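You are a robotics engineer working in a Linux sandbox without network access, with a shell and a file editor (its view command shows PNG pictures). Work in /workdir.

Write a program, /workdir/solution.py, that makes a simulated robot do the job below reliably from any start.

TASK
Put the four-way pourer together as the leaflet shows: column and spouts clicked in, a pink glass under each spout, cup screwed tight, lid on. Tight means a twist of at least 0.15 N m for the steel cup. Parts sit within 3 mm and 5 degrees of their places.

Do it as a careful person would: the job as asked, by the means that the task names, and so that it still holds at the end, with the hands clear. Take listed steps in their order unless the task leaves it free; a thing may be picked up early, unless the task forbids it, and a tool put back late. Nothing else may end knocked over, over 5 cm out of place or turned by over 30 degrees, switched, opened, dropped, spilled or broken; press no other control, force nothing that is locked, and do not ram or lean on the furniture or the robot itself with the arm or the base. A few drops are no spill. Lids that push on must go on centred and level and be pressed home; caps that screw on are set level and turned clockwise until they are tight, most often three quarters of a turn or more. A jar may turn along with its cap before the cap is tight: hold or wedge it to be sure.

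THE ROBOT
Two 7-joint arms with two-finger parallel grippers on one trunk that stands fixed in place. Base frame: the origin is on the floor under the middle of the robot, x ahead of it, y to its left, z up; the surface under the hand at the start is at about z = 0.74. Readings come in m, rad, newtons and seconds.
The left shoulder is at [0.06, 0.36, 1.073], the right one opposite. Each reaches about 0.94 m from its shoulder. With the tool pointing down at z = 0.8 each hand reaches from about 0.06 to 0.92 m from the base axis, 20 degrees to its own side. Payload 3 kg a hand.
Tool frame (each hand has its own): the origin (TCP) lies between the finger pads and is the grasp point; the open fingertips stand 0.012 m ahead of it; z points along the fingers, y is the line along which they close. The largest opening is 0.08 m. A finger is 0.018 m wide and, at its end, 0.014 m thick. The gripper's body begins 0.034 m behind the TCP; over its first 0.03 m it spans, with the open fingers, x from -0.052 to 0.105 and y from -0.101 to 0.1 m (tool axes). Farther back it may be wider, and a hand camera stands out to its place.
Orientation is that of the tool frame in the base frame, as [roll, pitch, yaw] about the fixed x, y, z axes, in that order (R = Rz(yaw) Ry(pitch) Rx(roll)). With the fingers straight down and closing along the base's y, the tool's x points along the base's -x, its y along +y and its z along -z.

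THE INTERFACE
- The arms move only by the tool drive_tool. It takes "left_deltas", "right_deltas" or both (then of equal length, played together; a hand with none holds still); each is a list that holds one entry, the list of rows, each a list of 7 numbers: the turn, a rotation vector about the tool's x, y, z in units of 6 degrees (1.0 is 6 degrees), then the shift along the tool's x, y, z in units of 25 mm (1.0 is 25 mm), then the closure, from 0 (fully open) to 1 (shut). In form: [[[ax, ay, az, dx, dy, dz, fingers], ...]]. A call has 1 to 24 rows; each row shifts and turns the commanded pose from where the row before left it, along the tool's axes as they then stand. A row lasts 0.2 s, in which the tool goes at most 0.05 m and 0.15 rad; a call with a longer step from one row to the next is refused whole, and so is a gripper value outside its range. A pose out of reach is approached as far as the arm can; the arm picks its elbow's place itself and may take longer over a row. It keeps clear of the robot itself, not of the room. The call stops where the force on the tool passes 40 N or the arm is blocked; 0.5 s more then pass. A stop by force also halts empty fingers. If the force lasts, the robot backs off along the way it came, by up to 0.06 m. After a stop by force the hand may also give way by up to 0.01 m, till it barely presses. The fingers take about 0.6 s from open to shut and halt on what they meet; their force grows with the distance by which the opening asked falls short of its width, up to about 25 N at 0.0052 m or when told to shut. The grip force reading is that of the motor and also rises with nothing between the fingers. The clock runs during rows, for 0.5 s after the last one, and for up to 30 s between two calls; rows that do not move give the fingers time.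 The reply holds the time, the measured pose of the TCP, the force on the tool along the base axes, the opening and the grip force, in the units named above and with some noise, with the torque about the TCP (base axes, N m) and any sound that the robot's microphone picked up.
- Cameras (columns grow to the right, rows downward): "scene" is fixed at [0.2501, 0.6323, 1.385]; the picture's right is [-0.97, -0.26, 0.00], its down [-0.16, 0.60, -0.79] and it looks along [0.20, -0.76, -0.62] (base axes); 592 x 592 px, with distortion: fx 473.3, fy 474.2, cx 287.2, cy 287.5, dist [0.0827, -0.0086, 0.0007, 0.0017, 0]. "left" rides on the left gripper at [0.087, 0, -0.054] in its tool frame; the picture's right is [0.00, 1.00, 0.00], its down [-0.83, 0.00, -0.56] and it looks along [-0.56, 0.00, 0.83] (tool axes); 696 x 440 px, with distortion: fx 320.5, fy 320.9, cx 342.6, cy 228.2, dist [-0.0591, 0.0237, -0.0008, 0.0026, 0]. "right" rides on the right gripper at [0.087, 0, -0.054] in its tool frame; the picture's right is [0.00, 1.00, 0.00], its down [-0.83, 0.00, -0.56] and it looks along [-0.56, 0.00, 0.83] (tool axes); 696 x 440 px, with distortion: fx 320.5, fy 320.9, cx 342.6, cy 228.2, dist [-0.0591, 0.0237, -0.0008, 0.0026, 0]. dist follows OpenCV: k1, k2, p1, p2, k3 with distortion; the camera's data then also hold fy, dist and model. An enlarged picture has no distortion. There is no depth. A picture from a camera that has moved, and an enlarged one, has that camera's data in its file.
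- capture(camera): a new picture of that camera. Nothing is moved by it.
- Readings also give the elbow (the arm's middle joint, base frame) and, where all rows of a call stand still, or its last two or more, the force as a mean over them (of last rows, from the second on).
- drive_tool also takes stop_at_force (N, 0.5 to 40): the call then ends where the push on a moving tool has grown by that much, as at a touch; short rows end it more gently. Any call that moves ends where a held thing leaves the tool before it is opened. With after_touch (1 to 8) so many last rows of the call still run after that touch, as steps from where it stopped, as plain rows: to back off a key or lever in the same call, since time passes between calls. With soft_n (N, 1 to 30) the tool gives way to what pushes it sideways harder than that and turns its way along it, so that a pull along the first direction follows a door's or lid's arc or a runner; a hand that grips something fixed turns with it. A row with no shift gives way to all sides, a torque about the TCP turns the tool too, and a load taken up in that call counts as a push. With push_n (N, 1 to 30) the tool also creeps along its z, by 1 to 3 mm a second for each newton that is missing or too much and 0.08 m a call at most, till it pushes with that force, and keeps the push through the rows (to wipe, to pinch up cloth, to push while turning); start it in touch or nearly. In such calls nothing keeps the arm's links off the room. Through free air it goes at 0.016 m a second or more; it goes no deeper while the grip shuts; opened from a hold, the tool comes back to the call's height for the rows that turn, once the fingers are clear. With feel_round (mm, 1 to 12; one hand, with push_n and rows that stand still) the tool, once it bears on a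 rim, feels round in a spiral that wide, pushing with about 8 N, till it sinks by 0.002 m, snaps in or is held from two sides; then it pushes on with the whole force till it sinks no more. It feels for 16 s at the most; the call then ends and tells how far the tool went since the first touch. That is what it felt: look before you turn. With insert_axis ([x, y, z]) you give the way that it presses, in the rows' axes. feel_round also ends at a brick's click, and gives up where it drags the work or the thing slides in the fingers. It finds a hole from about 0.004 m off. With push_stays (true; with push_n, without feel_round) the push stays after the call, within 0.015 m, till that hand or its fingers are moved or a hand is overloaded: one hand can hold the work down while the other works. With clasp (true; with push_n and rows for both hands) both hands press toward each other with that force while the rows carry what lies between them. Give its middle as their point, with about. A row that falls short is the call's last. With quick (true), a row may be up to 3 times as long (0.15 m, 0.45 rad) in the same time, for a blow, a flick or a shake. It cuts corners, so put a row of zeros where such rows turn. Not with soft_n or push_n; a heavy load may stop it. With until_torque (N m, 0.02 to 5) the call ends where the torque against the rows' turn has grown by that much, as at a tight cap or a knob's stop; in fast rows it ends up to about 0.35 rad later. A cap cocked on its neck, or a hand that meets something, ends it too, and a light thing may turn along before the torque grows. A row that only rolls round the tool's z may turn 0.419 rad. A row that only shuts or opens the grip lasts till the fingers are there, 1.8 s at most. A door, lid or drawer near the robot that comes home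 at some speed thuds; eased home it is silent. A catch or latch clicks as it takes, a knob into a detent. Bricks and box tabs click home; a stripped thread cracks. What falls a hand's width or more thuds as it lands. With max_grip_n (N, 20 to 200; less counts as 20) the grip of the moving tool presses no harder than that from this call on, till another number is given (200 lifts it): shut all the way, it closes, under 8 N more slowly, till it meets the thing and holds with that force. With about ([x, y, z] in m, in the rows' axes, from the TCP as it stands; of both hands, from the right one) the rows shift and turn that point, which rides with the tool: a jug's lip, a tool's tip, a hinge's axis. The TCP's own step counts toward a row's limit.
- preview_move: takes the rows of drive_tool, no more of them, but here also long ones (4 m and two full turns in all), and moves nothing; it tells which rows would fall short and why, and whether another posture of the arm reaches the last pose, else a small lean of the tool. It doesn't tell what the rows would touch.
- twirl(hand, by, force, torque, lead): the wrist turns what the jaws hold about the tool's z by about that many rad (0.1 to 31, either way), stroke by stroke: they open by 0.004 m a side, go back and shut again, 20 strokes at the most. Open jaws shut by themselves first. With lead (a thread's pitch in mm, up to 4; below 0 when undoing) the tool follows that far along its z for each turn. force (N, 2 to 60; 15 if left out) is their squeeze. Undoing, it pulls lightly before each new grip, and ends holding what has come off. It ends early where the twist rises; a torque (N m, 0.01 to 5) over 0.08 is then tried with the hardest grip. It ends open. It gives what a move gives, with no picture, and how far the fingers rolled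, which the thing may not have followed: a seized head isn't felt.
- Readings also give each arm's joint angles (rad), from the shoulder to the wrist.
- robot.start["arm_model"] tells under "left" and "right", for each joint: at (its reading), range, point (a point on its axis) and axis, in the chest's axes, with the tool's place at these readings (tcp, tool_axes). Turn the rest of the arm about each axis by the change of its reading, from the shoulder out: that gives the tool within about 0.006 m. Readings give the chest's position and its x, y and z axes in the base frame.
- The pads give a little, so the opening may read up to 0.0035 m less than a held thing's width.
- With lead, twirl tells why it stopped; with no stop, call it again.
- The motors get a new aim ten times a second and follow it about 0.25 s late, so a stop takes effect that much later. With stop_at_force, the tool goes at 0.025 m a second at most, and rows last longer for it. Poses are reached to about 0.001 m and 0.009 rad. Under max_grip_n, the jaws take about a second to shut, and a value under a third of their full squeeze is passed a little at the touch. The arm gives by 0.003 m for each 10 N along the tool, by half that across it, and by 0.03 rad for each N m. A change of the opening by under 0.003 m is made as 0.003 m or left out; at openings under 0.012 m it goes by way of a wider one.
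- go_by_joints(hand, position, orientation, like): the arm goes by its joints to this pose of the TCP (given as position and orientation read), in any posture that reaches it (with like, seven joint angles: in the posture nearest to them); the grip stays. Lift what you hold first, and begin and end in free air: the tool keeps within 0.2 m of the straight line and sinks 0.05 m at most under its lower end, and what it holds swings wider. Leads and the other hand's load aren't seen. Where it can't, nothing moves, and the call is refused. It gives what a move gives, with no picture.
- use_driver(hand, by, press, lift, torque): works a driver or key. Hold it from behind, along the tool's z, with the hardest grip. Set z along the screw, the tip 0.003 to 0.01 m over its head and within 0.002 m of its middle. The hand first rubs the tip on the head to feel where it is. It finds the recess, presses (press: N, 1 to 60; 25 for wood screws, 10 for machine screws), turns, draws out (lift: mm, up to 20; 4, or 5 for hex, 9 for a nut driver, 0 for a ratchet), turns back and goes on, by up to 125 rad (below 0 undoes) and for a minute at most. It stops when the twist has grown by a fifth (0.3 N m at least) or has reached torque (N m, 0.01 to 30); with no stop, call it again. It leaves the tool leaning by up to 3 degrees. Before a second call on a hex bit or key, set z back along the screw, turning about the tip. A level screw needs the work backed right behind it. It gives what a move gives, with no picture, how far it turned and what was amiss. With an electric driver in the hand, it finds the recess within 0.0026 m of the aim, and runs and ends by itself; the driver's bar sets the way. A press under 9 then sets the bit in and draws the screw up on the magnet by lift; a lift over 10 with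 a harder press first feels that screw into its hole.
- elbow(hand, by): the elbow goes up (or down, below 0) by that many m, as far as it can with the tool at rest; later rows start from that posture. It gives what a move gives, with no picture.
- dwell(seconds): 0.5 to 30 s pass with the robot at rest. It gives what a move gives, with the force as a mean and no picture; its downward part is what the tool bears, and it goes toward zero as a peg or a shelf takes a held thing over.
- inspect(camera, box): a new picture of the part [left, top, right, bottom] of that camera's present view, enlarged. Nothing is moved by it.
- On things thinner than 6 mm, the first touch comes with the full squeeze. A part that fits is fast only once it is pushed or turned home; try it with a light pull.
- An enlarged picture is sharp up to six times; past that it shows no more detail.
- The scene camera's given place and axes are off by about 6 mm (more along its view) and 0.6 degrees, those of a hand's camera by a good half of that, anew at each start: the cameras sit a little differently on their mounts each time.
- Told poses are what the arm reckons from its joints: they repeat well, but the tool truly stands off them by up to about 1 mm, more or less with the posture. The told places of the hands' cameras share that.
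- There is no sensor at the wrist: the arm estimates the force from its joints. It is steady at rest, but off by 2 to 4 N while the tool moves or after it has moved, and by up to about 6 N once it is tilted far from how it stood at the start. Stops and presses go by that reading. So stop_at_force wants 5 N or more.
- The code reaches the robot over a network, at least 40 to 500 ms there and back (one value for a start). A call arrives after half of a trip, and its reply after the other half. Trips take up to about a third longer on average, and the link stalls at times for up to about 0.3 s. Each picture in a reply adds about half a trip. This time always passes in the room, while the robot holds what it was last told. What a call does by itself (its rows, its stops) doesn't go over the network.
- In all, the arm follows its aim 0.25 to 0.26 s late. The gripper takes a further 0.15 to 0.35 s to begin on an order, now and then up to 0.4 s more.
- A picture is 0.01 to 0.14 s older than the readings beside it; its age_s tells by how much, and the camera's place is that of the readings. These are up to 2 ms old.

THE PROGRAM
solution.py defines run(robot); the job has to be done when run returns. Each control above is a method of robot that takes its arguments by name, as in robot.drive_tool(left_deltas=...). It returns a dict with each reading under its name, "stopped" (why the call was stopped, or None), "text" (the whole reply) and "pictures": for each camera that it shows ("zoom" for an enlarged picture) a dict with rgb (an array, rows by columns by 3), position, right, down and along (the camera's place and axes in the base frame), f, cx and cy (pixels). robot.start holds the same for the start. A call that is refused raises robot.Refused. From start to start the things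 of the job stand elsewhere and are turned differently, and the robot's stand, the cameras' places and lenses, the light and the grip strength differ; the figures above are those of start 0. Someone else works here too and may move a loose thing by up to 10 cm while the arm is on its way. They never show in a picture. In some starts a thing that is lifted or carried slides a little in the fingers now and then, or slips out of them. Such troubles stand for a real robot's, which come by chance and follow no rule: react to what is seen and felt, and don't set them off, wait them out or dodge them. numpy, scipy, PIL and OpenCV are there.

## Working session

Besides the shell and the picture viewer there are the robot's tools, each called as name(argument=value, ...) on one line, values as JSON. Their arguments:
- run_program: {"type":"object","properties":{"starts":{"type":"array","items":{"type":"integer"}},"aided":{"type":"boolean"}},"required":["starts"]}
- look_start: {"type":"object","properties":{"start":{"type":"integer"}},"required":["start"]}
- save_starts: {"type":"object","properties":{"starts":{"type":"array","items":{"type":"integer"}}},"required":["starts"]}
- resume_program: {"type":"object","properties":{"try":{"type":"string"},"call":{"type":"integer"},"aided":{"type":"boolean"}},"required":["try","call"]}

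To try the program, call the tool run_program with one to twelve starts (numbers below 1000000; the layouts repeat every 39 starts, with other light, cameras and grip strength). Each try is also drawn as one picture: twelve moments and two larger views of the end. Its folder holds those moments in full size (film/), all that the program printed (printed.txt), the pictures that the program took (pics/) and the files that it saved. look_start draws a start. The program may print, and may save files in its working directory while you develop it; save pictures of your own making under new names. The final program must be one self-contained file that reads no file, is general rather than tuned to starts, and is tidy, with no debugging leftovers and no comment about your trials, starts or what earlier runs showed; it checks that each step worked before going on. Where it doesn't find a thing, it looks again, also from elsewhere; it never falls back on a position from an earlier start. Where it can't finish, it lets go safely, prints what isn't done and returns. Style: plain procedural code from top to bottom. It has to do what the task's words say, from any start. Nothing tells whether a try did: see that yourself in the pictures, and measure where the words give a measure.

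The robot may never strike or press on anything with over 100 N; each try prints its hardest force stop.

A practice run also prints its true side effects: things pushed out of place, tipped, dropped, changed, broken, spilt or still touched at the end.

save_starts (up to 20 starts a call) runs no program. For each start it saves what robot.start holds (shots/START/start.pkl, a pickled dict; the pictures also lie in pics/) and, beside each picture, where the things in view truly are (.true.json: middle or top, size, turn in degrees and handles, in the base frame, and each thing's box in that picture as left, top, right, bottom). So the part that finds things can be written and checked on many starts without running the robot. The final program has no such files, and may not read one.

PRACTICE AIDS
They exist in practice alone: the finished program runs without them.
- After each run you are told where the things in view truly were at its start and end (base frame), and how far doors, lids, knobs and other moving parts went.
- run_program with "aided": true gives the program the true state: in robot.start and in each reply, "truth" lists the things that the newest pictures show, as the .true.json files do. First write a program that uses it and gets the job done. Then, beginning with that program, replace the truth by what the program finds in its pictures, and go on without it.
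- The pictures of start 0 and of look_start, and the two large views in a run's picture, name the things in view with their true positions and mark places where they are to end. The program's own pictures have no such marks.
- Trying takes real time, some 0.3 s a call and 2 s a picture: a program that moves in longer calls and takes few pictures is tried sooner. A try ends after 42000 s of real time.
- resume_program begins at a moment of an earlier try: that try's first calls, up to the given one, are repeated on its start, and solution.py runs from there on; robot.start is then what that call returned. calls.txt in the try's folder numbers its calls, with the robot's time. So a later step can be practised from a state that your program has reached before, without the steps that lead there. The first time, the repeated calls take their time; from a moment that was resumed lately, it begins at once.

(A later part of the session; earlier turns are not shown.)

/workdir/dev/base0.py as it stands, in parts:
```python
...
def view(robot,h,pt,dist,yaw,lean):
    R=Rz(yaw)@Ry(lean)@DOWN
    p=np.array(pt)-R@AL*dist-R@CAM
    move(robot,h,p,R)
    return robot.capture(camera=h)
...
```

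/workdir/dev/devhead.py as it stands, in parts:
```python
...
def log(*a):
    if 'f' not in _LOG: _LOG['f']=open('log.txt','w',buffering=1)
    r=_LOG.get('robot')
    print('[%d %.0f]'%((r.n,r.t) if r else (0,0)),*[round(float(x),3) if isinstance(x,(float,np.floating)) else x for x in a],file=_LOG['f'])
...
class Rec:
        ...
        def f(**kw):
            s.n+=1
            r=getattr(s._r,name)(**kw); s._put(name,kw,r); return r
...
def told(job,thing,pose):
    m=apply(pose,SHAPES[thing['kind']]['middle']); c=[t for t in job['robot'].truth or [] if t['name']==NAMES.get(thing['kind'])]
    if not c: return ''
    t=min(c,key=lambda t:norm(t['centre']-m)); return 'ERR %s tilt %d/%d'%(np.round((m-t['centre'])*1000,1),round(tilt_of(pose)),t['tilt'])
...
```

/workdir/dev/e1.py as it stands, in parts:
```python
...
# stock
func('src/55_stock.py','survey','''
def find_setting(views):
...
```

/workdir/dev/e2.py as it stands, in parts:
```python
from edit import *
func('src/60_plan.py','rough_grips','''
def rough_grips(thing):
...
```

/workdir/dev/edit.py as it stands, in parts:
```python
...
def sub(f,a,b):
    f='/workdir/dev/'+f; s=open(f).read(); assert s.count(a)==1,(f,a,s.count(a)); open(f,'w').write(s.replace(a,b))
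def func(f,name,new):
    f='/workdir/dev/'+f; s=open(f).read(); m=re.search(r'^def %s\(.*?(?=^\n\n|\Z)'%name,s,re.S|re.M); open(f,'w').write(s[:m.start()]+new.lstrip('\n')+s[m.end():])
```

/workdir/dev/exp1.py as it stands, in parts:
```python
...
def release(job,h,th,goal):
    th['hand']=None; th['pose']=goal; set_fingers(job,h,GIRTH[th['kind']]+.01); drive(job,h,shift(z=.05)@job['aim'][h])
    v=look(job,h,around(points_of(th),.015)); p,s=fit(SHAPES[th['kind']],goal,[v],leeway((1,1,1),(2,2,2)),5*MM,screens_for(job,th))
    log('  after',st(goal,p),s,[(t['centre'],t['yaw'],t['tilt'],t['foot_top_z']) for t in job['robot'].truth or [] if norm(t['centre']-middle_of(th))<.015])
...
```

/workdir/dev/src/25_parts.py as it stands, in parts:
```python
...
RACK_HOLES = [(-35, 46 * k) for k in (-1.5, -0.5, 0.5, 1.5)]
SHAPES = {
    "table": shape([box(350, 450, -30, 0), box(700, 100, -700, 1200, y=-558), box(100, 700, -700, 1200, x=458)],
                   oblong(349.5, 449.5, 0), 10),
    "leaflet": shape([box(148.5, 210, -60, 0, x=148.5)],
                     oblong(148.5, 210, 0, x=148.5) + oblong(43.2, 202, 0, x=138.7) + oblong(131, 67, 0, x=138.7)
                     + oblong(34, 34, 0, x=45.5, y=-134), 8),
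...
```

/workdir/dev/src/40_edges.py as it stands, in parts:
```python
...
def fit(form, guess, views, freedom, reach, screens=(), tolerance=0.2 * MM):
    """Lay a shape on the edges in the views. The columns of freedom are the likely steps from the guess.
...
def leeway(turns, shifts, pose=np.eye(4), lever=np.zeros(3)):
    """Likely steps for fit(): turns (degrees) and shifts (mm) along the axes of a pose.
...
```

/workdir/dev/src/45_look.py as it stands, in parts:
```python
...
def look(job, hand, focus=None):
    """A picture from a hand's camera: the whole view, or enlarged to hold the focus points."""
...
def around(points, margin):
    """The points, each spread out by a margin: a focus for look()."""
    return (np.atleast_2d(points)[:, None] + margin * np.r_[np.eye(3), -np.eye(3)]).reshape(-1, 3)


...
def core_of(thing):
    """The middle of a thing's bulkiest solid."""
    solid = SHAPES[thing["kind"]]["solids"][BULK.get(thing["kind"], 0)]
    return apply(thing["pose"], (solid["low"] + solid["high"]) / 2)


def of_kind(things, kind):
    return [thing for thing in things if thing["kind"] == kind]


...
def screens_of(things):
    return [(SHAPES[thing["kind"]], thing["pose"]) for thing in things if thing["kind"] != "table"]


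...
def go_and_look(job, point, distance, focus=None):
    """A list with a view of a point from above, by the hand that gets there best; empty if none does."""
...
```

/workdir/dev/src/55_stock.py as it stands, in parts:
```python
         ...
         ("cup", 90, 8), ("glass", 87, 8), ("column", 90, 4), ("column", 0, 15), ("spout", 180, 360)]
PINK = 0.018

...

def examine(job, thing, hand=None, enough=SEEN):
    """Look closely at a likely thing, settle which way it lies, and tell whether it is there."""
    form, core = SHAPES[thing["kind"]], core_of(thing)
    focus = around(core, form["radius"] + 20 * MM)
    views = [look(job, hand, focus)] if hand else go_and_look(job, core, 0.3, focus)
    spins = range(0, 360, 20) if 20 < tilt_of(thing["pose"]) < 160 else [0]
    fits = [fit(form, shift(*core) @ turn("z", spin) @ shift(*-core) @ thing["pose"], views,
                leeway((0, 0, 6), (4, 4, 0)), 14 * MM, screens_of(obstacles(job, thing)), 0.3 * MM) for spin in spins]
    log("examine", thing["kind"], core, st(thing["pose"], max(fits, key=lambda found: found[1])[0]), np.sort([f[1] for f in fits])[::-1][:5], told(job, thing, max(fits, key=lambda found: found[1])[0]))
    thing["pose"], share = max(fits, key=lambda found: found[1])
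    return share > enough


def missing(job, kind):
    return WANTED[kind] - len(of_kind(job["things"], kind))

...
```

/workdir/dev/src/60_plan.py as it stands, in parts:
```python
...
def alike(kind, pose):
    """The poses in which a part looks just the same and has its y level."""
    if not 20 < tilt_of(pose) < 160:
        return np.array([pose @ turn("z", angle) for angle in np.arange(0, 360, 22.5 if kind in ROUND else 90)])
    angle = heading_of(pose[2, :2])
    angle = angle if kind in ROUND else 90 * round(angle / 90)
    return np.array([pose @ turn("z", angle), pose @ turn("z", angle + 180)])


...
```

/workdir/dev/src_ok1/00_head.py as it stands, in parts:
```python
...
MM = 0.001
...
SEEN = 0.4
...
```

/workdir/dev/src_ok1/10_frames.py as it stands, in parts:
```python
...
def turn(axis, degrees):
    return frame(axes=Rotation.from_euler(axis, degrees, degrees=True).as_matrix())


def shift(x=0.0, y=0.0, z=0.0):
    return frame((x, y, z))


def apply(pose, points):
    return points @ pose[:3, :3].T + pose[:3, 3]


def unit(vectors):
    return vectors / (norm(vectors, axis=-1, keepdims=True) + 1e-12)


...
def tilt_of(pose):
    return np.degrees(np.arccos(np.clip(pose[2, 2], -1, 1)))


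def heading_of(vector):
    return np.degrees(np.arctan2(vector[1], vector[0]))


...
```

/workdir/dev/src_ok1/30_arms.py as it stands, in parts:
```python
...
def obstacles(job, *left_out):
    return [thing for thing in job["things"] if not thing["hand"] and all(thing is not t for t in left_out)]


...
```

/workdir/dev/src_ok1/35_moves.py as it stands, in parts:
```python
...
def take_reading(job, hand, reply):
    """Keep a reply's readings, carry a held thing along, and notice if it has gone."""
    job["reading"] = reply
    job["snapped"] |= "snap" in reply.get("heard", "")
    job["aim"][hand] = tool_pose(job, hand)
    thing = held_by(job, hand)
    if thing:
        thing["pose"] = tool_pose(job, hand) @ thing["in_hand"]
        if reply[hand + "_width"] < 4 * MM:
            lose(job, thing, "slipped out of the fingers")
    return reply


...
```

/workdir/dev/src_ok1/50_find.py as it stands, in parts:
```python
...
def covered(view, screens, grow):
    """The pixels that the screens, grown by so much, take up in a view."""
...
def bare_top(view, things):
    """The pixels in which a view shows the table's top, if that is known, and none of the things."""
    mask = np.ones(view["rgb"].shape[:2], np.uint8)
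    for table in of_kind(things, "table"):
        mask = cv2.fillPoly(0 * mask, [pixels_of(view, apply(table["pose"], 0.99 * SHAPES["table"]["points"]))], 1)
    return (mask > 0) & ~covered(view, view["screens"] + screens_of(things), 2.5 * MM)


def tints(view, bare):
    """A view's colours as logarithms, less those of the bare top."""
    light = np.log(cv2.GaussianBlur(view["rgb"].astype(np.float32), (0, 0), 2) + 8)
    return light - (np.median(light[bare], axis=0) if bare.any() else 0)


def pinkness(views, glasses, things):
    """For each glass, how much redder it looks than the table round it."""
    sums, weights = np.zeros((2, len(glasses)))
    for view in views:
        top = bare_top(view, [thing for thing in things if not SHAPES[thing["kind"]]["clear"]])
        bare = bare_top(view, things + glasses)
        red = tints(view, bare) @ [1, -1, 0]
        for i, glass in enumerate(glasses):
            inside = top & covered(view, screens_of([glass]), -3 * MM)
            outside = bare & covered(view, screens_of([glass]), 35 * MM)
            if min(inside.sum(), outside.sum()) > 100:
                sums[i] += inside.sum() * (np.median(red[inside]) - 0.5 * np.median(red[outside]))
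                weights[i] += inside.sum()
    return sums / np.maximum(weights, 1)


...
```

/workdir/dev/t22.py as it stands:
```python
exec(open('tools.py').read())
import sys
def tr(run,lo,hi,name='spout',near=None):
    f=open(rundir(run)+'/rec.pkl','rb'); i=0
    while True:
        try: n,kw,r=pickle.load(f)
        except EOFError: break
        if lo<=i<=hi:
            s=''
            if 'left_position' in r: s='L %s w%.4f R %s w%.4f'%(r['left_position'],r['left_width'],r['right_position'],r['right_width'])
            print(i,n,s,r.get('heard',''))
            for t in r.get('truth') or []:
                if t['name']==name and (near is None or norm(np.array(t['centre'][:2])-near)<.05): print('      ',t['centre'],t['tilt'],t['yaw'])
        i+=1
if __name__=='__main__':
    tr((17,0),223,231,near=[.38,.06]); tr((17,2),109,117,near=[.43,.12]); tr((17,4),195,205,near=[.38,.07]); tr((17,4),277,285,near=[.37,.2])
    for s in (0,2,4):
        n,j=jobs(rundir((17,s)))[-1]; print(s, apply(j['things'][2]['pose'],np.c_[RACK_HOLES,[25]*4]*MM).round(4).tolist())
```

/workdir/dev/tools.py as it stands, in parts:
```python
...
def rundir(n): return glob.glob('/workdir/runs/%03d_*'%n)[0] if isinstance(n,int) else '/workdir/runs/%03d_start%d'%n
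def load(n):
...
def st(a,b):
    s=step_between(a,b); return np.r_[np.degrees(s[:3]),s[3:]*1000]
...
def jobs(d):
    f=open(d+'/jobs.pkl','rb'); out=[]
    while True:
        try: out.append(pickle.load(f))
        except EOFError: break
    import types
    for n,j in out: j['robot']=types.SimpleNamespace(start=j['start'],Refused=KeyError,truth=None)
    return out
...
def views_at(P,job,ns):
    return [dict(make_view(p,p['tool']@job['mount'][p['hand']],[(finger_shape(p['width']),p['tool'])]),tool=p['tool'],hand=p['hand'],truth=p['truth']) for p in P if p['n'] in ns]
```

```bash
cd /workdir/dev; export OMP_NUM_THREADS=1; cat > picks.py <<'EOF'
import sys,glob,re
for d in sorted(glob.glob('/workdir/runs/%s*'%sys.argv[1]),key=lambda s:int(s.split('start')[1])):
    o=[];f=[];n=0
    for l in open(d+'/log.txt'):
        w=l.split()
        if 'PICK' in l: o.append('%s%s%d>%s'%(w[3][:2],w[4][0].upper(),float(w[5]),w[-1][:2]))
        if 'lifted' in l: o[-1]+='+'
        if 'TROUBLE' in l: o.append('!'+w[0][1:])
        if ' down ' in l or ' felt ' in l: n=0
        if w[2:3]==['force']: n+=1
        if 'pressed' in l: f.append('%d%s'%(n,w[-1][0]))
    print(d.split('/')[-1],' '.join(o),'|',' '.join(f))
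EOF
python picks.py 023; cat > /tmp/a.py <<'EOF'
exec(open('t22.py').read().split('if __name__')[0])
tr((23,7),104,135,near=[.525,.25])
n,j=jobs(rundir((23,7)))[-1]; print(apply(j['things'][3]['pose'],np.c_[RACK_HOLES,[26]*4]*MM).round(4).tolist())
EOF
python /tmp/a.py | cut -c1-130 | grep -v "^1[23].* \(go_by\|drive\)"
```

```text
023_start6 coR3>fo+ spL25>ta+ cuR7>ta+ spL8>ra+ spL22>ta+ spL8>ra spR10>ra spL8>ra+ spL11>ra+ spL19>ta+ spL9>ra+ glL4>fo+ glR4>fo+ glR4>fo+ glR4>fo+ crL6>co+ cuR3>cr+ spR8>cr+ spR8>cr+ spL7>cr+ spR8>cr+ liR5>cu+ | 2T 3T 3T 3T 3T 2F
023_start7 coR3>fo+ spL12>ra+ !111 cuR5>ta+ spR7>ta+ spL9>ra+ spL15>ra+ spL24>ta !256 !313 spR16>ra+ spL9>ra spL9>ra spR23>ta spL9>ra spL9>ra+ glR4>fo+ glR4>fo+ glR4>fo+ glR4>fo+ crL7>co+ cuR3>cr+ spR8>cr+ spR8>cr+ spR7>cr+ spL8>cr+ liR5>cu+ | 2T 2T 3T 2T 1T 2F
023_start8 coR3>fo+ spL19>ta+ spL9>ra+ spR9>ra+ cuR4>ta+ spR21>ta+ spR9>ra+ spR22>ta+ spR10>ra+ glR5>fo+ glL4>fo+ glR6>fo+ glR5>fo+ crL6>co+ cuL3>cr+ spR8>cr+ !402 spR8>cr+ spL8>cr+ spR8>cr+ liR5>cu+ | 2T 4F 3T 2T 1T 2T 2F
023_start9 coR3>fo+ spL10>ta+ cuR6>ta+ spL8>ra spL18>ta+ spL8>ra+ spL10>ra+ spL9>ra spL16>ra spL8>ra spL16>ra spL8>ra spL16>ra spL8>ra spL16>ra spL8>ra spL15>ra spL8>ra spL16>ra spL8>ra spL16>ra spL8>ra spL16>ra spL8>ra spL16>ra spL8>ra spL16>ra spL8>ra spL16>ra spL8>ra spL16>ra spL8>ra spL16>ra spL8>ra spL16>ra spL8>ra spL16>ra spL8>ra spL16>ra spL8>ra spL16>ra spL8>ra spL16>ra spL8>ra spL16>ra spL8>ra spL16>ra spL8>ra spL16>ra spL8>ra spL16>ra spL8>ra spL16>ra spL8>ra spL16>ra spL8>ra spL16>ra spL8>ra spL15>ra spL8>ra spL16>ra spL8>ra spL16>ra spL8>ra spL16>ra spL8>ra spL16>ra spL8>ra spL16>ra spL8>ra spL16>ra spL8>ra spL15>ra spL8>ra+ spL18>ta spL9>ra spL18>ta spL9>ra spL18>ta spL9>ra spL18>ta spL9>ra spL18>ta spL9>ra spL18>ta spL9>ra+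 glR4>fo+ glR4>fo+ glR4>fo+ glR4>fo+ crL6>co+ cuR3>cr !645 !647 cuR3>cr+ spL8>cr+ spR7>cr+ spR7>cr+ spL7>cr+ liR5>cu+ | 2T 3T 2T 2T 2T 2F
023_start10 !73 coR3>fo+ spL14>ra+ spR13>ra+ cuR4>ta+ spL18>ta+ spR7>ta+ spR9>ra+ spL9>ra+ glR4>fo+ glR4>fo+ !299 !342 !383 !425 !460 !500 !535 !574 !612 !644 | 2T
023_start11 coR3>fo+ spR8>ra+ spL10>ra+ spL20>ra+ spL12>ra+ cuR5>ta+ glR4>fo+ glR4>fo+ glL4>fo+ glR4>fo+ crL6>co+ cuL3>cr+ spR8>cr+ spR8>cr+ spR8>cr+ spL8>cr+ liR5>cu+ | 2T 2T 2T 1T 2T 2F
023_start12 coR3>fo+ spR7>ta+ spL18>ta+ spL19>ta+ spL9>ra+ spL19>ta+ spL10>ra+ cuR5>ta+ spR23>ta+ spR12>ra+ spL9>ra spL24>ta spL9>ra spL24>ta spL9>ra spL24>ta spL9>ra spL24>ta spL9>ra spL24>ta spL9>ra spL24>ta spL9>ra spL24>ta spL9>ra spL24>ta spL9>ra spL24>ta spL9>ra spL24>ta spL9>ra spL24>ta spL9>ra spL24>ta spL9>ra spL24>ta spL9>ra spL24>ta spL9>ra spL24>ta spL9>ra spL24>ta spL9>ra spL24>ta spL9>ra spL24>ta spL9>ra spL24>ta spL9>ra spL24>ta spL9>ra spL24>ta spL9>ra spL24>ta spL9>ra spL24>ta spL9>ra spL24>ta spL9>ra spL24>ta spL9>ra spL24>ta spL9>ra spL24>ta spL9>ra spL24>ta spL9>ra spL24>ta spL9>ra spL24>ta spL9>ra spL24>ta spL9>ra spL24>ta spL9>ra spL24>ta spL9>ra spL24>ta spL9>ra spL24>ta spL9>ra spL24>ta spL9>ra spL24>ta spL9>ra spL24>ta spL9>ra spL24>ta spL9>ra spL24>ta spL9>ra spL24>ta spL9>ra spL24>ta spL9>ra spL24>ta spL9>ra spL24>ta spL9>ra spL24>ta spL9>ra spL24>ta spL9>ra spL24>ta spL9>ra spL24>ta spL9>ra spL24>ta spL9>ra spL24>ta | 1T
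023_start13 coR3>fo+ spR7>ta+ spR14>ra+ spL9>ra+ cuR14>ta+ cuL5>ta+ spL16>ta+ spR19>ta+ spR9>ra+ spL8>ra+ glR4>fo+ glR4>fo+ glR4>fo+ glR4>fo+ crL6>co+ cuR3>cr+ spR8>cr+ spR8>cr+ spL8>cr+ spR8>cr+ liR5>cu+ | 2T 2T 2T 2T 0T 2F
023_start14 coR3>fo+ spL7>ta+ cuR5>ta+ spR10>ta+ spR10>ra+ spL18>ta+ spL8>ra+ spR19>ta+ spL9>ra+ spL9>ra spL18>ta spL9>ra spL18>ta spL9>ra spL18>ta spL9>ra spL18>ta spL9>ra+ glR4>fo+ glR5>fo+ glR5>fo+ glR5>fo+ crL7>co+ cuL3>cr+ spL8>cr+ spR8>cr+ spR8>cr+ spR9>cr+ liR6>cu+ | 2T 2T 2T 1T 3T 2F
023_start15 coR3>fo+ spL17>ta+ spL11>ra+ spL11>ra+ spL18>ta+ cuR4>ta+ spL9>ra+ spL9>ra spL18>ta !205 spL9>ta+ spL10>ra+ glR4>fo+ glR4>fo+ glR4>fo+ glR4>fo+ crR6>co+ cuR3>cr+ spR7>cr+ spR8>cr+ spR7>cr+ spL8>cr+ liR5>cu+ | 2T 2T 2T 3T 2T 2F
104 drive_tool L [0.5323, 0.2561, 0.82] w0.0162 R [0.3099, -0.38, 1.15] w0.0360 
       [0.49, 0.285, 0.749] 91 37.0
       [0.525, 0.253, 0.801] 0 31.0
105 capture  
       [0.49, 0.285, 0.749] 91 37.0
       [0.525, 0.253, 0.801] 0 31.0
106 inspect  
       [0.49, 0.285, 0.749] 91 37.0
       [0.525, 0.253, 0.801] 0 31.0
107 go_by_joints L [0.5356, 0.2582, 0.8074] w0.0162 R [0.3101, -0.3798, 1.15] w0.0360 
       [0.49, 0.285, 0.749] 91 37.0
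       [0.528, 0.256, 0.789] 1 31.0
108 drive_tool L [0.5348, 0.2578, 0.788] w0.0162 R [0.31, -0.3799, 1.15] w0.0360 
       [0.49, 0.285, 0.749] 91 37.0
       [0.527, 0.255, 0.769] 1 31.0
109 drive_tool L [0.5348, 0.2578, 0.7879] w0.0302 R [0.3101, -0.3799, 1.15] w0.0360 
       [0.49, 0.285, 0.749] 91 37.0
       [0.519, 0.248, 0.765] 2 40.0
110 drive_tool L [0.5347, 0.2576, 0.8474] w0.0302 R [0.3102, -0.3799, 1.15] w0.0360 
       [0.49, 0.285, 0.749] 91 37.0
       [0.519, 0.249, 0.765] 1 39.0
111 inspect  
       [0.49, 0.285, 0.749] 91 37.0
       [0.519, 0.25, 0.765] 0 40.0
112 drive_tool L [0.5348, 0.2574, 0.8479] w0.0422 R [0.3101, -0.3799, 1.15] w0.0360 
       [0.49, 0.285, 0.749] 91 37.0
       [0.516, 0.254, 0.765] 5 52.0
113 drive_tool L [0.534, 0.2578, 0.9072] w0.0422 R [0.3101, -0.3799, 1.15] w0.0360 
       [0.49, 0.285, 0.749] 91 37.0
       [0.517, 0.254, 0.766] 4 104.0
114 drive_tool L [0.534, 0.2577, 0.907] w0.0422 R [0.3101, -0.3799, 1.15] w0.0480 
       [0.49, 0.285, 0.749] 91 37.0
       [0.515, 0.256, 0.767] 15 -5.0
115 go_by_joints L [0.5603, 0.2692, 1.0207] w0.0422 R [0.3101, -0.3797, 1.15] w0.0480 
       [0.49, 0.285, 0.749] 91 37.0
       [0.517, 0.254, 0.766] 11 165.0
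116 capture  
       [0.49, 0.285, 0.749] 91 37.0
       [0.517, 0.255, 0.766] 6 176.0
117 go_by_joints L [0.786, 0.2878, 1.0206] w0.0422 R [0.3103, -0.3799, 1.15] w0.0480 
       [0.49, 0.285, 0.749] 91 37.0
       [0.517, 0.255, 0.765] 4 -93.0
118 capture  
       [0.49, 0.285, 0.749] 91 37.0
       [0.517, 0.255, 0.765] 4 -93.0
119 go_by_joints L [0.7471, -0.0439, 1.0211] w0.0422 R [0.31, -0.3799, 1.15] w0.0480 
       [0.49, 0.285, 0.749] 91 37.0
       [0.512, 0.248, 0.77] 4 -95.0
120 capture  
       [0.49, 0.285, 0.749] 91 37.0
       [0.513, 0.249, 0.773] 1 -93.0
       [0.49, 0.285, 0.749] 91 37.0
       [0.512, 0.25, 0.771] 2 -93.0
122 capture  
       [0.49, 0.285, 0.749] 91 37.0
       [0.511, 0.251, 0.774] 5 -96.0
       [0.49, 0.285, 0.749] 91 37.0
       [0.511, 0.25, 0.771] 1 -94.0
       [0.49, 0.285, 0.749] 91 37.0
       [0.512, 0.25, 0.771] 2 -94.0
125 capture  
       [0.49, 0.285, 0.749] 91 37.0
       [0.512, 0.25, 0.77] 1 -94.0
       [0.49, 0.285, 0.749] 91 37.0
       [0.513, 0.25, 0.77] 1 -94.0
       [0.49, 0.285, 0.749] 91 37.0
       [0.517, 0.25, 0.772] 4 -93.0
128 capture  
       [0.49, 0.285, 0.749] 91 37.0
       [0.518, 0.25, 0.771] 4 -94.0
       [0.49, 0.285, 0.749] 91 37.0
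       [0.515, 0.25, 0.776] 1 -94.0
       [0.49, 0.285, 0.749] 91 37.0
       [0.514, 0.249, 0.772] 1 -94.0
131 inspect  
       [0.49, 0.285, 0.749] 91 37.0
       [0.513, 0.249, 0.773] 2 -93.0
       [0.49, 0.285, 0.749] 91 37.0
       [0.513, 0.241, 0.775] 91 172.0
       [0.49, 0.285, 0.749] 91 37.0
       [0.513, 0.241, 0.775] 91 172.0
134 inspect  
       [0.49, 0.285, 0.749] 91 37.0
       [0.513, 0.241, 0.775] 91 172.0
       [0.49, 0.285, 0.749] 91 37.0
       [0.513, 0.241, 0.775] 91 172.0
[[0.5274, 0.1166, 0.7667], [0.5274, 0.1626, 0.7667], [0.5274, 0.2086, 0.7667], [0.5274, 0.2546, 0.7667]]
```

```bash
cd /workdir/dev; export OMP_NUM_THREADS=1
cat > downs.py <<'EOF'
import sys,glob,re,numpy as np
R={}
for d in sorted(sum((glob.glob('/workdir/runs/%s*'%a) for a in sys.argv[1:]),[])):
    for l in open(d+'/log.txt'):
        w=l.split()
        if 'PUT' in l: k=w[3]+'>'+w[4]
        if w[2] in('down','felt','pressed'):
            v=[float(x) for x in re.findall(r'\[([^\]]*)\]',l)[1].split()]; R.setdefault((k,w[2]),[]).append(round(v[5],1))
for k in sorted(R): print(*k,' '.join('%g'%x for x in sorted(R[k])))
EOF
python downs.py 021 023; cat > /tmp/a.py <<'EOF'
exec(open('tools.py').read())
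# true height of a held thing against the told one, at each touch in the rack
for s in range(6,16):
    P,C=load((23,s)); L=open(rundir((23,s))+'/log.txt').read().split('\n'); k=None
    for l in L:
        w=l.split()
        if 'PUT' in l: k=w[3]+'>'+w[4]; tilt=w[6]
        if len(w)>2 and w[2]=='down' and k=='spout>rack':
            n=int(w[0][1:]); r=C[n][2]; h='left' if 'left_deltas' in C[n][1] else 'right'
            f=lambda r:min([t for t in r['truth'] if t['name']=='spout'],key=lambda t:norm(np.array(t['centre'])-C[n][2][h+'_position']))
            v=[float(x) for x in re.findall(r'\[([^\]]*)\]',l)[1].split()]
            if v[5]>1.5: print(s,n,tilt,v[5],f(r)['centre'][2],f(r)['tilt'],C[n-1][2][h+'_wrist_force'],r[h+'_wrist_force'],[ (f(C[n+i][2])['centre'][2],f(C[n+i][2])['tilt']) for i in (1,2,3)])
EOF
python /tmp/a.py
```

```text
column>foot down 1.2 1.3 1.3 1.6 1.6 1.6 1.7 1.8 1.8 1.9 2.1 2.2 2.4 19.1
column>foot felt 2.1
column>foot pressed -0.3 -0.3 0 0.3 0.3 0.3 0.3 0.3 0.4 0.4 0.5 0.6 0.9 0.9
cross>column down -0.8 -0.7 -0.5 -0.3 -0.2 -0.2 -0.1 0.1 0.6 0.9 9.2 10.6
cross>column felt -0.2 0.5
cup>cross down 5.2 5.3 5.6 5.7 5.7 5.8 6 6.2 6.3 6.3 6.8 12.1
cup>cross felt 6.9
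cup>table down -0.3 -0.2 -0.1 0 0.1 0.1 0.2 0.2 0.2 0.2 0.3 0.3 0.3 0.5 0.7 1
glass>foot down -3.6 -0.8 -0.7 -0.6 -0.5 -0.5 -0.3 -0.3 -0.2 -0.2 -0.2 -0.2 -0.1 -0.1 -0 -0 0.1 0.1 0.1 0.1 0.2 0.2 0.2 0.2 0.2 0.3 0.3 0.3 0.3 0.3 0.3 0.4 0.4 0.4 0.5 0.5 0.5 0.5 0.5 0.6 0.6 0.7 0.9 0.9 0.9 1 1.2 1.2 7.9
glass>foot felt 0.1
lid>cup down 2.2 3.4 3.8 4.2 4.3 4.7 5.2 5.3 5.4 5.4 5.5 5.6
lid>cup felt -0.6 0.6 1.2 1.5 1.9 3.4 5.2
lid>cup pressed -3.8 -3.4 -3.3 -3 -2.8 -2.5 -1.6 -1.6 -1.3 -1.1 -0.7 0
spout>cross down 0.7 1 1.1 1.2 1.2 1.3 1.3 1.3 1.5 1.5 1.5 1.6 1.6 1.6 1.7 1.7 1.7 1.8 1.8 1.9 2 2 2 2 2 2 2.1 2.2 2.2 2.2 2.3 2.3 2.3 2.3 2.4 2.4 2.6 2.6 2.6 2.9 3 3 15.8 16.6 16.6 18.3 19.2 20.2 21.5
spout>cross felt 0.3 1.1 2.1 2.4 2.6 2.8 4.1
spout>cross pressed -0.8 -0.4 -0.3 -0.1 -0.1 -0.1 -0 0.1 0.1 0.1 0.2 0.2 0.2 0.2 0.2 0.2 0.2 0.3 0.3 0.4 0.4 0.5 0.5 0.5 0.5 0.6 0.6 0.6 0.7 0.7 0.7 0.8 0.8 0.8 0.9 0.9 0.9 0.9 1 1 1 1.1 1.1 1.1 1.2 1.5 1.5 1.7 2.3
spout>rack down -1.4 -1.3 -1 -0.7 -0.7 -0.6 -0.6 -0.6 -0.5 -0.5 -0.5 -0.4 -0.4 -0.4 -0.4 -0.4 -0.3 -0.3 -0.3 -0.2 -0.2 -0.2 -0.2 -0.1 -0.1 0 -0 -0 -0 -0 0.1 0.1 0.2 0.2 0.2 0.3 0.3 0.3 0.4 0.4 0.4 0.4 0.5 0.5 1 1.8 3.7 3.9 4.7 4.8 4.9 5.2 5.5 5.9 6.1 18.7
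spout>rack felt -1.4 -0.5 -0.3 0.4 0.8 1.2 2.3 3.9
spout>table down -0.5 -0.4 -0.3 -0.3 -0.3 -0.3 -0.2 -0.2 -0.2 -0.1 -0.1 -0.1 -0.1 -0.1 -0.1 -0 -0 0 0 0.1 0.1 0.1 0.1 0.1 0.1 0.1 0.2 0.2 0.2 0.2 0.3 0.5
6 224 60 6.06 0.766 2 [-1.5, 0.5, 0.5] [-2.5, 1.4, 8.8] [(0.766, 2), (0.765, 0), (0.765, 0)]
7 108 60 3.72 0.769 1 [-5.1, 0.3, 0.1] [-2.8, -2.7, 2.7] [(0.765, 2), (0.765, 1), (0.765, 0)]
7 223 30 18.71 0.784 1 [-3.2, -1.7, 0.1] [-2.6, -2.9, 1.1] [(0.765, 2), (0.765, 2), (0.765, 0)]
7 246 60 4.8 0.77 1 [0.2, -2.6, 1.4] [-2.0, -4.1, 2.3] [(0.765, 1), (0.765, 1), (0.765, 0)]
8 128 60 4.91 0.77 2 [0.7, 1.6, 0.6] [-0.8, 4.6, 1.6] [(0.766, 5), (0.766, 5), (0.765, 0)]
9 189 60 5.9 0.771 0 [-0.3, -2.0, 0.3] [-1.8, -1.8, 1.1] [(0.765, 1), (0.765, 1), (0.765, 0)]
10 170 60 3.94 0.77 1 [0.0, 1.8, 0.8] [-0.5, 1.4, 3.1] [(0.765, 0), (0.765, 0), (0.765, 0)]
10 268 30 1.77 0.765 0 [0.1, 0.9, 1.2] [0.3, 2.2, 1.7] [(0.765, 0), (0.765, 0), (0.765, 0)]
11 133 60 5.46 0.771 0 [-1.3, 1.7, 3.3] [-1.5, 0.7, 4.0] [(0.769, 0), (0.769, 0), (0.765, 0)]
12 166 60 4.65 0.77 1 [0.3, -1.1, 1.4] [-0.4, 0.8, 4.2] [(0.765, 3), (0.765, 3), (0.765, 0)]
12 209 60 5.24 0.771 1 [0.3, 0.3, 1.6] [0.0, -0.4, 0.9] [(0.767, 5), (0.767, 5), (0.765, 0)]
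```

```bash
cd /workdir/dev; export OMP_NUM_THREADS=1; cat > t29.py <<'EOF'
# colour features of pink and clear glasses in every tour
exec(open('tools.py').read())
out=[]
for run in [(21,s) for s in (0,2,4,5)]+[(23,s) for s in range(6,16)]:
    P,C=load(run); J=jobs(rundir(run))
    for (n0,_),(n,job) in zip(J,J[1:]):
        ns=[p['n'] for p in P if n0<p['n']<=n and 'zoom' not in p['file']]
        if len(ns)<6: continue
        V=views_at(P,job,ns[-6:]); T=job['things']
        G=[t for t in T if t['kind'] in('glass','spare') and not t['hand'] and not t['home']]; O=[t for t in T if t['kind'] in('table','leaflet','foot','rack','cross','lid') and not t['hand']]
        pinks=np.array([t['centre'] for v in V for t in v['truth'] if t['name']=='pink shot glass'])
        F=[[] for g in G]
        for v in V:
            top_=bare_top(v,O); bare=bare_top(v,O+G); tt=tints(v,bare)
            for i,g in enumerate(G):
                a=top_&covered(v,screens_of([g]),-3*MM); b=bare&covered(v,screens_of([g]),35*MM)
                if min(a.sum(),b.sum())>100:
                    M=np.array([[1,-1,0],[0,-1,1],[1/3]*3]).T
                    F[i].append(np.r_[a.sum(),np.median(tt[a]@M,axis=0),np.median(tt[b]@M,axis=0)])
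        for g,f in zip(G,F):
            if f: out.append((run,n,norm(pinks[:,:2]-g['pose'][:2,3],axis=1).min()<.015,np.array(f)))
pickle.dump(out,open('pink.pkl','wb'))
EOF
time python t29.py; cat > /tmp/a.py <<'EOF'
import pickle,numpy as np
np.set_printoptions(precision=2,suppress=True,linewidth=200)
D=pickle.load(open('pink.pkl','rb')); y=np.array([d[2] for d in D]); X=1000*np.array([np.average(d[3][:,1:],axis=0,weights=d[3][:,0]) for d in D])
print(len(y),y.sum()); print(X[y].mean(0),X[y].std(0)); print(X[~y].mean(0),X[~y].std(0))
def show(w):
    s=X@w; print(np.array(w,float),'pink %.1f+-%.1f'%(s[y].mean(),s[y].std()),np.sort(s[y])[:4],'clear %.1f+-%.1f'%(s[~y].mean(),s[~y].std()),np.sort(s[~y])[-4:],'d %.2f'%((s[y].mean()-s[~y].mean())/(s[y].std()+s[~y].std())))
show([1,0,0,-.5,0,0]);show([1,0,0,-1,0,0])
for idx in([0,1,2,3,4,5],[0,1,3,4],[0,1],[0,2,3,5]):
    S=np.cov(X[y][:,idx].T)+np.cov(X[~y][:,idx].T); w=np.zeros(6); w[idx]=np.linalg.solve(S,(X[y].mean(0)-X[~y].mean(0))[idx]); show(w/w[0])
EOF
python /tmp/a.py
```

```text
441 94
[  26.25   22.13 -223.7    -7.53   -0.84 -127.72] [  8.03   4.51 142.97   6.43   4.44 182.14]
[  -8.02    6.62 -208.43   -6.5    -7.22  -78.86] [  6.28   3.62 114.71  11.77   4.34 222.02]
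[ 1.   0.   0.  -0.5  0.   0. ] pink 30.0+-6.0 [13.26 16.07 16.24 18.28] clear -4.8+-5.0 [11.13 11.7  12.48 13.23] d 3.14
[ 1.  0.  0. -1.  0.  0.] pink 33.8+-5.4 [15.73 19.44 21.02 23.87] clear -1.5+-9.0 [23.67 23.83 23.96 23.97] d 2.46
[ 1.    0.41 -0.04 -0.37  0.13  0.01] pink 45.1+-5.3 [30.8  31.99 32.25 33.63] clear 3.2+-3.3 [12.19 12.45 12.54 12.54] d 4.85
[ 1.    0.94  0.   -0.45 -0.01  0.  ] pink 50.4+-7.4 [31.41 31.92 32.18 34.9 ] clear 1.2+-5.0 [15.53 15.57 16.41 19.84] d 3.98
[1.  1.5 0.  0.  0.  0. ] pink 59.5+-10.1 [30.24 32.04 39.11 40.7 ] clear 1.9+-6.9 [15.01 16.01 17.04 20.13] d 3.39
[ 1.    0.   -0.04 -0.4   0.    0.01] pink 36.8+-4.8 [25.1  25.49 27.2  28.8 ] clear 2.1+-3.2 [10.15 10.18 11.2  11.54] d 4.34
real	0m31.222s
user	0m29.800s
sys	0m0.793s
```

```bash
cd /workdir/dev; export OMP_NUM_THREADS=1; sed -i '/^show(\[1,0,0,-.5/,$d' /tmp/a.py; cat >> /tmp/a.py <<'EOF'
for b in (.4,.6):
  for k in (.2,.3,.4): show([1,b,-.04,-k,-b*k,.04*k])
EOF
python /tmp/a.py | tail -6
```

```text
[ 1.    0.4  -0.04 -0.2  -0.08  0.01] pink 44.6+-5.5 [30.57 30.79 32.68 33.6 ] clear 4.2+-3.2 [11.4  11.52 12.11 13.68] d 4.68
[ 1.    0.4  -0.04 -0.3  -0.12  0.01] pink 44.9+-5.4 [31.12 31.19 32.73 34.49] clear 4.8+-3.1 [12.44 12.6  12.96 13.99] d 4.74
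[ 1.    0.4  -0.04 -0.4  -0.16  0.02] pink 45.2+-5.4 [31.45 31.81 32.78 35.3 ] clear 5.5+-3.0 [13.6  13.81 14.3  14.53] d 4.74
[ 1.    0.6  -0.04 -0.2  -0.12  0.01] pink 49.1+-5.8 [33.44 34.12 36.81 37.02] clear 5.8+-3.4 [13.35 13.51 14.12 16.27] d 4.70
[ 1.    0.6  -0.04 -0.3  -0.18  0.01] pink 49.4+-5.8 [34.23 34.36 36.92 37.92] clear 6.6+-3.2 [15.24 15.36 15.55 16.67] d 4.75
[ 1.    0.6  -0.04 -0.4  -0.24  0.02] pink 49.6+-5.7 [34.59 35.01 37.02 38.12] clear 7.4+-3.2 [16.97 17.06 17.13 17.21] d 4.73
```

```bash
cd /workdir/dev; export OMP_NUM_THREADS=1; cat > /tmp/e.py <<'EOF'
import sys; sys.path.insert(0,'/workdir/dev')
from edit import *
sub('src/50_find.py','red = tints(view, bare) @ [1, -1, 0]','pink = tints(view, bare) @ [0.99, -1.42, 0.39]')
sub('src/50_find.py','(np.median(red[inside]) - 0.5 * np.median(red[outside]))','(np.median(pink[inside]) - 0.3 * np.median(pink[outside]))')
sub('src/50_find.py','how much redder it looks','how much pinker it looks')
sub('src/55_stock.py','PINK = 0.018','PINK = 0.022')
func('src/55_stock.py','examine','''
def examine(job, thing, hand=None, enough=SEEN):
    """Look closely at a likely thing, settle which way it lies, and tell whether it is there."""
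    form, core = SHAPES[thing["kind"]], core_of(thing)
    focus = around(core, form["radius"] + 20 * MM)
    views = [look(job, hand, focus)] if hand else go_and_look(job, core, 0.3, focus)
    end_on = all(abs(unit(view["camera"][:3, 3] - core) @ thing["pose"][:3, 2]) > 0.87 for view in views)
    spins = np.arange(0, 360, 20 if is_lying(thing["pose"]) and not end_on else 360)
    fits = [fit(form, shift(*core) @ turn("z", spin) @ shift(*-core) @ thing["pose"], views,
                leeway((0, 0, 6), (4, 4, 0)), 14 * MM, screens_of(obstacles(job, thing)), 0.3 * MM) for spin in spins]
    pose, share = fits[np.argmax([share for _, share in fits] + 0.04 * (spins == 0))]
    log("examine", thing["kind"], core, st(thing["pose"], pose), np.sort([f[1] for f in fits])[::-1][:5], told(job, thing, pose), "endon" * int(end_on and is_lying(pose)))
    thing["pose"] = pose
    return share > enough
''')
sub('src/10_frames.py','def heading_of(','''def is_lying(pose):
    return 20 < tilt_of(pose) < 160


def heading_of(''')
sub('src/60_plan.py','if not 20 < tilt_of(pose) < 160:','if not is_lying(pose):')
sub('src/35_moves.py','if reply[hand + "_width"] < 4 * MM:','if reply[hand + "_width"] < 4 * MM or "left the tool" in (reply["stopped"] or ""):')
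EOF
python /tmp/e.py; grep -h "left the tool" ../runs/0*/log.txt | cut -c1-100; cat > /tmp/a.py <<'EOF'
exec(open('tools.py').read()); exec(open('devhead.py').read())
for run,n in (((23,9),645),((23,10),299)):
    P,C=load(run)
    for i in range(n-1,n+3):
        r=C[i][2]; print(i,C[i][0],r['right_position'],r['right_width'],r['right_gripper_force'],r.get('heard'),[(t['centre'],t['tilt']) for t in r['truth'] if t['name']==('steel cup' if n>600 else 'pink shot glass') and t['centre'][0]>.65])
EOF
python /tmp/a.py; cat > t30.py <<'EOF'
# replay of the look before each grip of a lying spout
exec(open('tools.py').read()); exec(open('devhead.py').read())
for s in eval(sys.argv[1]):
    P,C=load((23,s)); J=jobs(rundir((23,s))); L=open(rundir((23,s))+'/log.txt').read().split('\n'); last=''
    for l in L:
        if 'lifted' in l or 'TROUBLE' in l: last=''
        if 'PICK spout' not in l or last: continue
        last=l; n=int(l.split()[0][1:]); job=[j for m,j in J if m==n]
        if not job: continue
        job=job[0]; c=np.array([float(x) for x in re.findall(r'\[([^\]]*)\]',l)[1].split()]); t=min(of_kind(job['things'],'spout'),key=lambda t:norm(core_of(t)-c))
        V=views_at(P,job,[min(p['n'] for p in P if p['n']>n)]); job['robot'].truth=V[0]['truth']; look=lambda *a:V[0]; b=told(job,t,t['pose'])
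        log=lambda *a:print(s,n,b,*a[3:]) if a[-1] or abs(a[3][2])>4 else 0
        examine(job,t,'x')
EOF
python t30.py "range(6,16)"
```

```text
[167 253]    > go_by_joints heard: thud | stopped (right hand): the held thing left the tool; the co
[366 572]    > go_by_joints heard: thud | stopped (right hand): the held thing left the tool; the co
[299 596]    > go_by_joints stopped (right hand): the held thing left the tool; the commanded pose i
[645 1132]    > drive_tool stopped in row 5 (right hand): the held thing left the tool; the commande
[645 1132] TROUBLE the right arm was stopped: stopped in row 5 (right hand): the held thing left the
644 drive_tool [0.7418, -0.1713, 0.7976] 0.0558 38.8 None [([0.742, -0.171, 0.775], 0)]
645 drive_tool [0.7416, -0.1711, 0.8477] 0.0459 0.1 None [([0.741, -0.177, 0.776], 5)]
646 drive_tool [0.7418, -0.1711, 0.8475] 0.0 27.6 None [([0.744, -0.175, 0.775], 0)]
647 drive_tool [0.7415, -0.1713, 0.9067] 0.0 27.8 None [([0.744, -0.175, 0.775], 0)]
298 drive_tool [0.7093, -0.3315, 0.8449] 0.0455 35.3 None [([0.711, -0.331, 0.822], 0)]
299 go_by_joints [0.631, -0.2042, 0.9059] 0.0 25.8 None [([0.703, -0.217, 0.761], 86)]
300 drive_tool [0.6328, -0.2059, 0.9033] 0.0 27.2 None [([0.703, -0.217, 0.761], 86)]
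301 drive_tool [0.6328, -0.2059, 0.9032] 0.012 0.1 None [([0.703, -0.217, 0.761], 86)]
6 136 ERR [-0.3  0.5  0.3] tilt 91/91 [ 0.    0.   -0.08  0.06 -0.55  0.  ] [0.66] ERR [-0.2 -0.   0.3] tilt 91/91 endon
6 177 ERR [ 0.1 -0.6  0.3] tilt 91/91 [ 0.   -0.   -0.15 -0.17 -0.03  0.  ] [0.62] ERR [-0.  -0.6  0.3] tilt 91/91 endon
6 249 ERR [0.3 0.2 0.3] tilt 91/91 [ 0.   -0.   -0.16 -0.41 -0.97  0.  ] [0.66] ERR [-0.  -0.8  0.3] tilt 91/91 endon
7 251 ERR [-19.1   3.3   0.9] tilt 91/91 [  0.    -0.    84.77  18.94 -22.9    0.  ] [0.25 0.21 0.2  0.19 0.19] ERR [-16.7  -1.8   0.9] tilt 91/91 
7 381 ERR [-0.  -1.   1.3] tilt 91/91 [ 0.   -0.    2.25 -2.97  5.49  0.  ] [0.5] ERR [-3.6  4.1  1.3] tilt 91/91 endon
9 133 ERR [-0.7  0.6  0.1] tilt 91/91 [ 0.   -0.    0.01  0.16  0.49  0.  ] [0.63] ERR [-0.6  1.1  0.1] tilt 91/91 endon
9 194 ERR [0.7 0.6 0.1] tilt 91/91 [-0.    0.   -2.35 -2.13 -1.77  0.  ] [0.51] ERR [-0.7 -0.8  0.1] tilt 91/91 endon
9 478 ERR [-7.9 15.4  0.1] tilt 91/91 [   0.      0.   -177.28   22.85  -48.09    0.  ] [0.68 0.68 0.52 0.52 0.3 ] ERR [-0.1  0.1  0.1] tilt 91/91 
10 250 ERR [0.2 1.3 0.8] tilt 91/91 [ 0.   -0.    0.07  0.2  -0.02  0.  ] [0.68] ERR [0.3 1.3 0.8] tilt 91/91 endon
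12 274 ERR [ 0.6 -0.2  0.4] tilt 91/91 [ 0.    0.   -0.11 -0.36 -0.28  0.  ] [0.64] ERR [ 0.3 -0.5  0.4] tilt 91/91 endon
14 193 ERR [-0.8 -0.5  0.6] tilt 91/91 [-0.   -0.   -0.39  0.68  0.15  0.  ] [0.65] ERR [ 0.  -0.4  0.6] tilt 91/91 endon
14 236 ERR [ 0.5 -0.2  0.6] tilt 91/91 [ 0.   -0.    0.   -0.9  -1.13  0.  ] [0.65] ERR [-0.4 -1.3  0.6] tilt 91/91 endon
14 257 ERR [-1.3 -0.3  0.6] tilt 91/91 [-0.   -0.   -0.74  0.86 -1.22  0.  ] [0.55] ERR [-0.2 -1.4  0.6] tilt 91/91 endon
15 199 ERR [-0.4 -0.2  0.5] tilt 91/91 [ 0.   -0.   -0.17  0.14  0.03  0.  ] [0.66] ERR [-0.2 -0.1  0.5] tilt 91/91 endon
15 267 ERR [-0.6 -0.8  0.5] tilt 91/91 [-0.    0.   -0.07  0.38  0.39  0.  ] [0.7] ERR [-0.2 -0.4  0.5] tilt 91/91 endon
```

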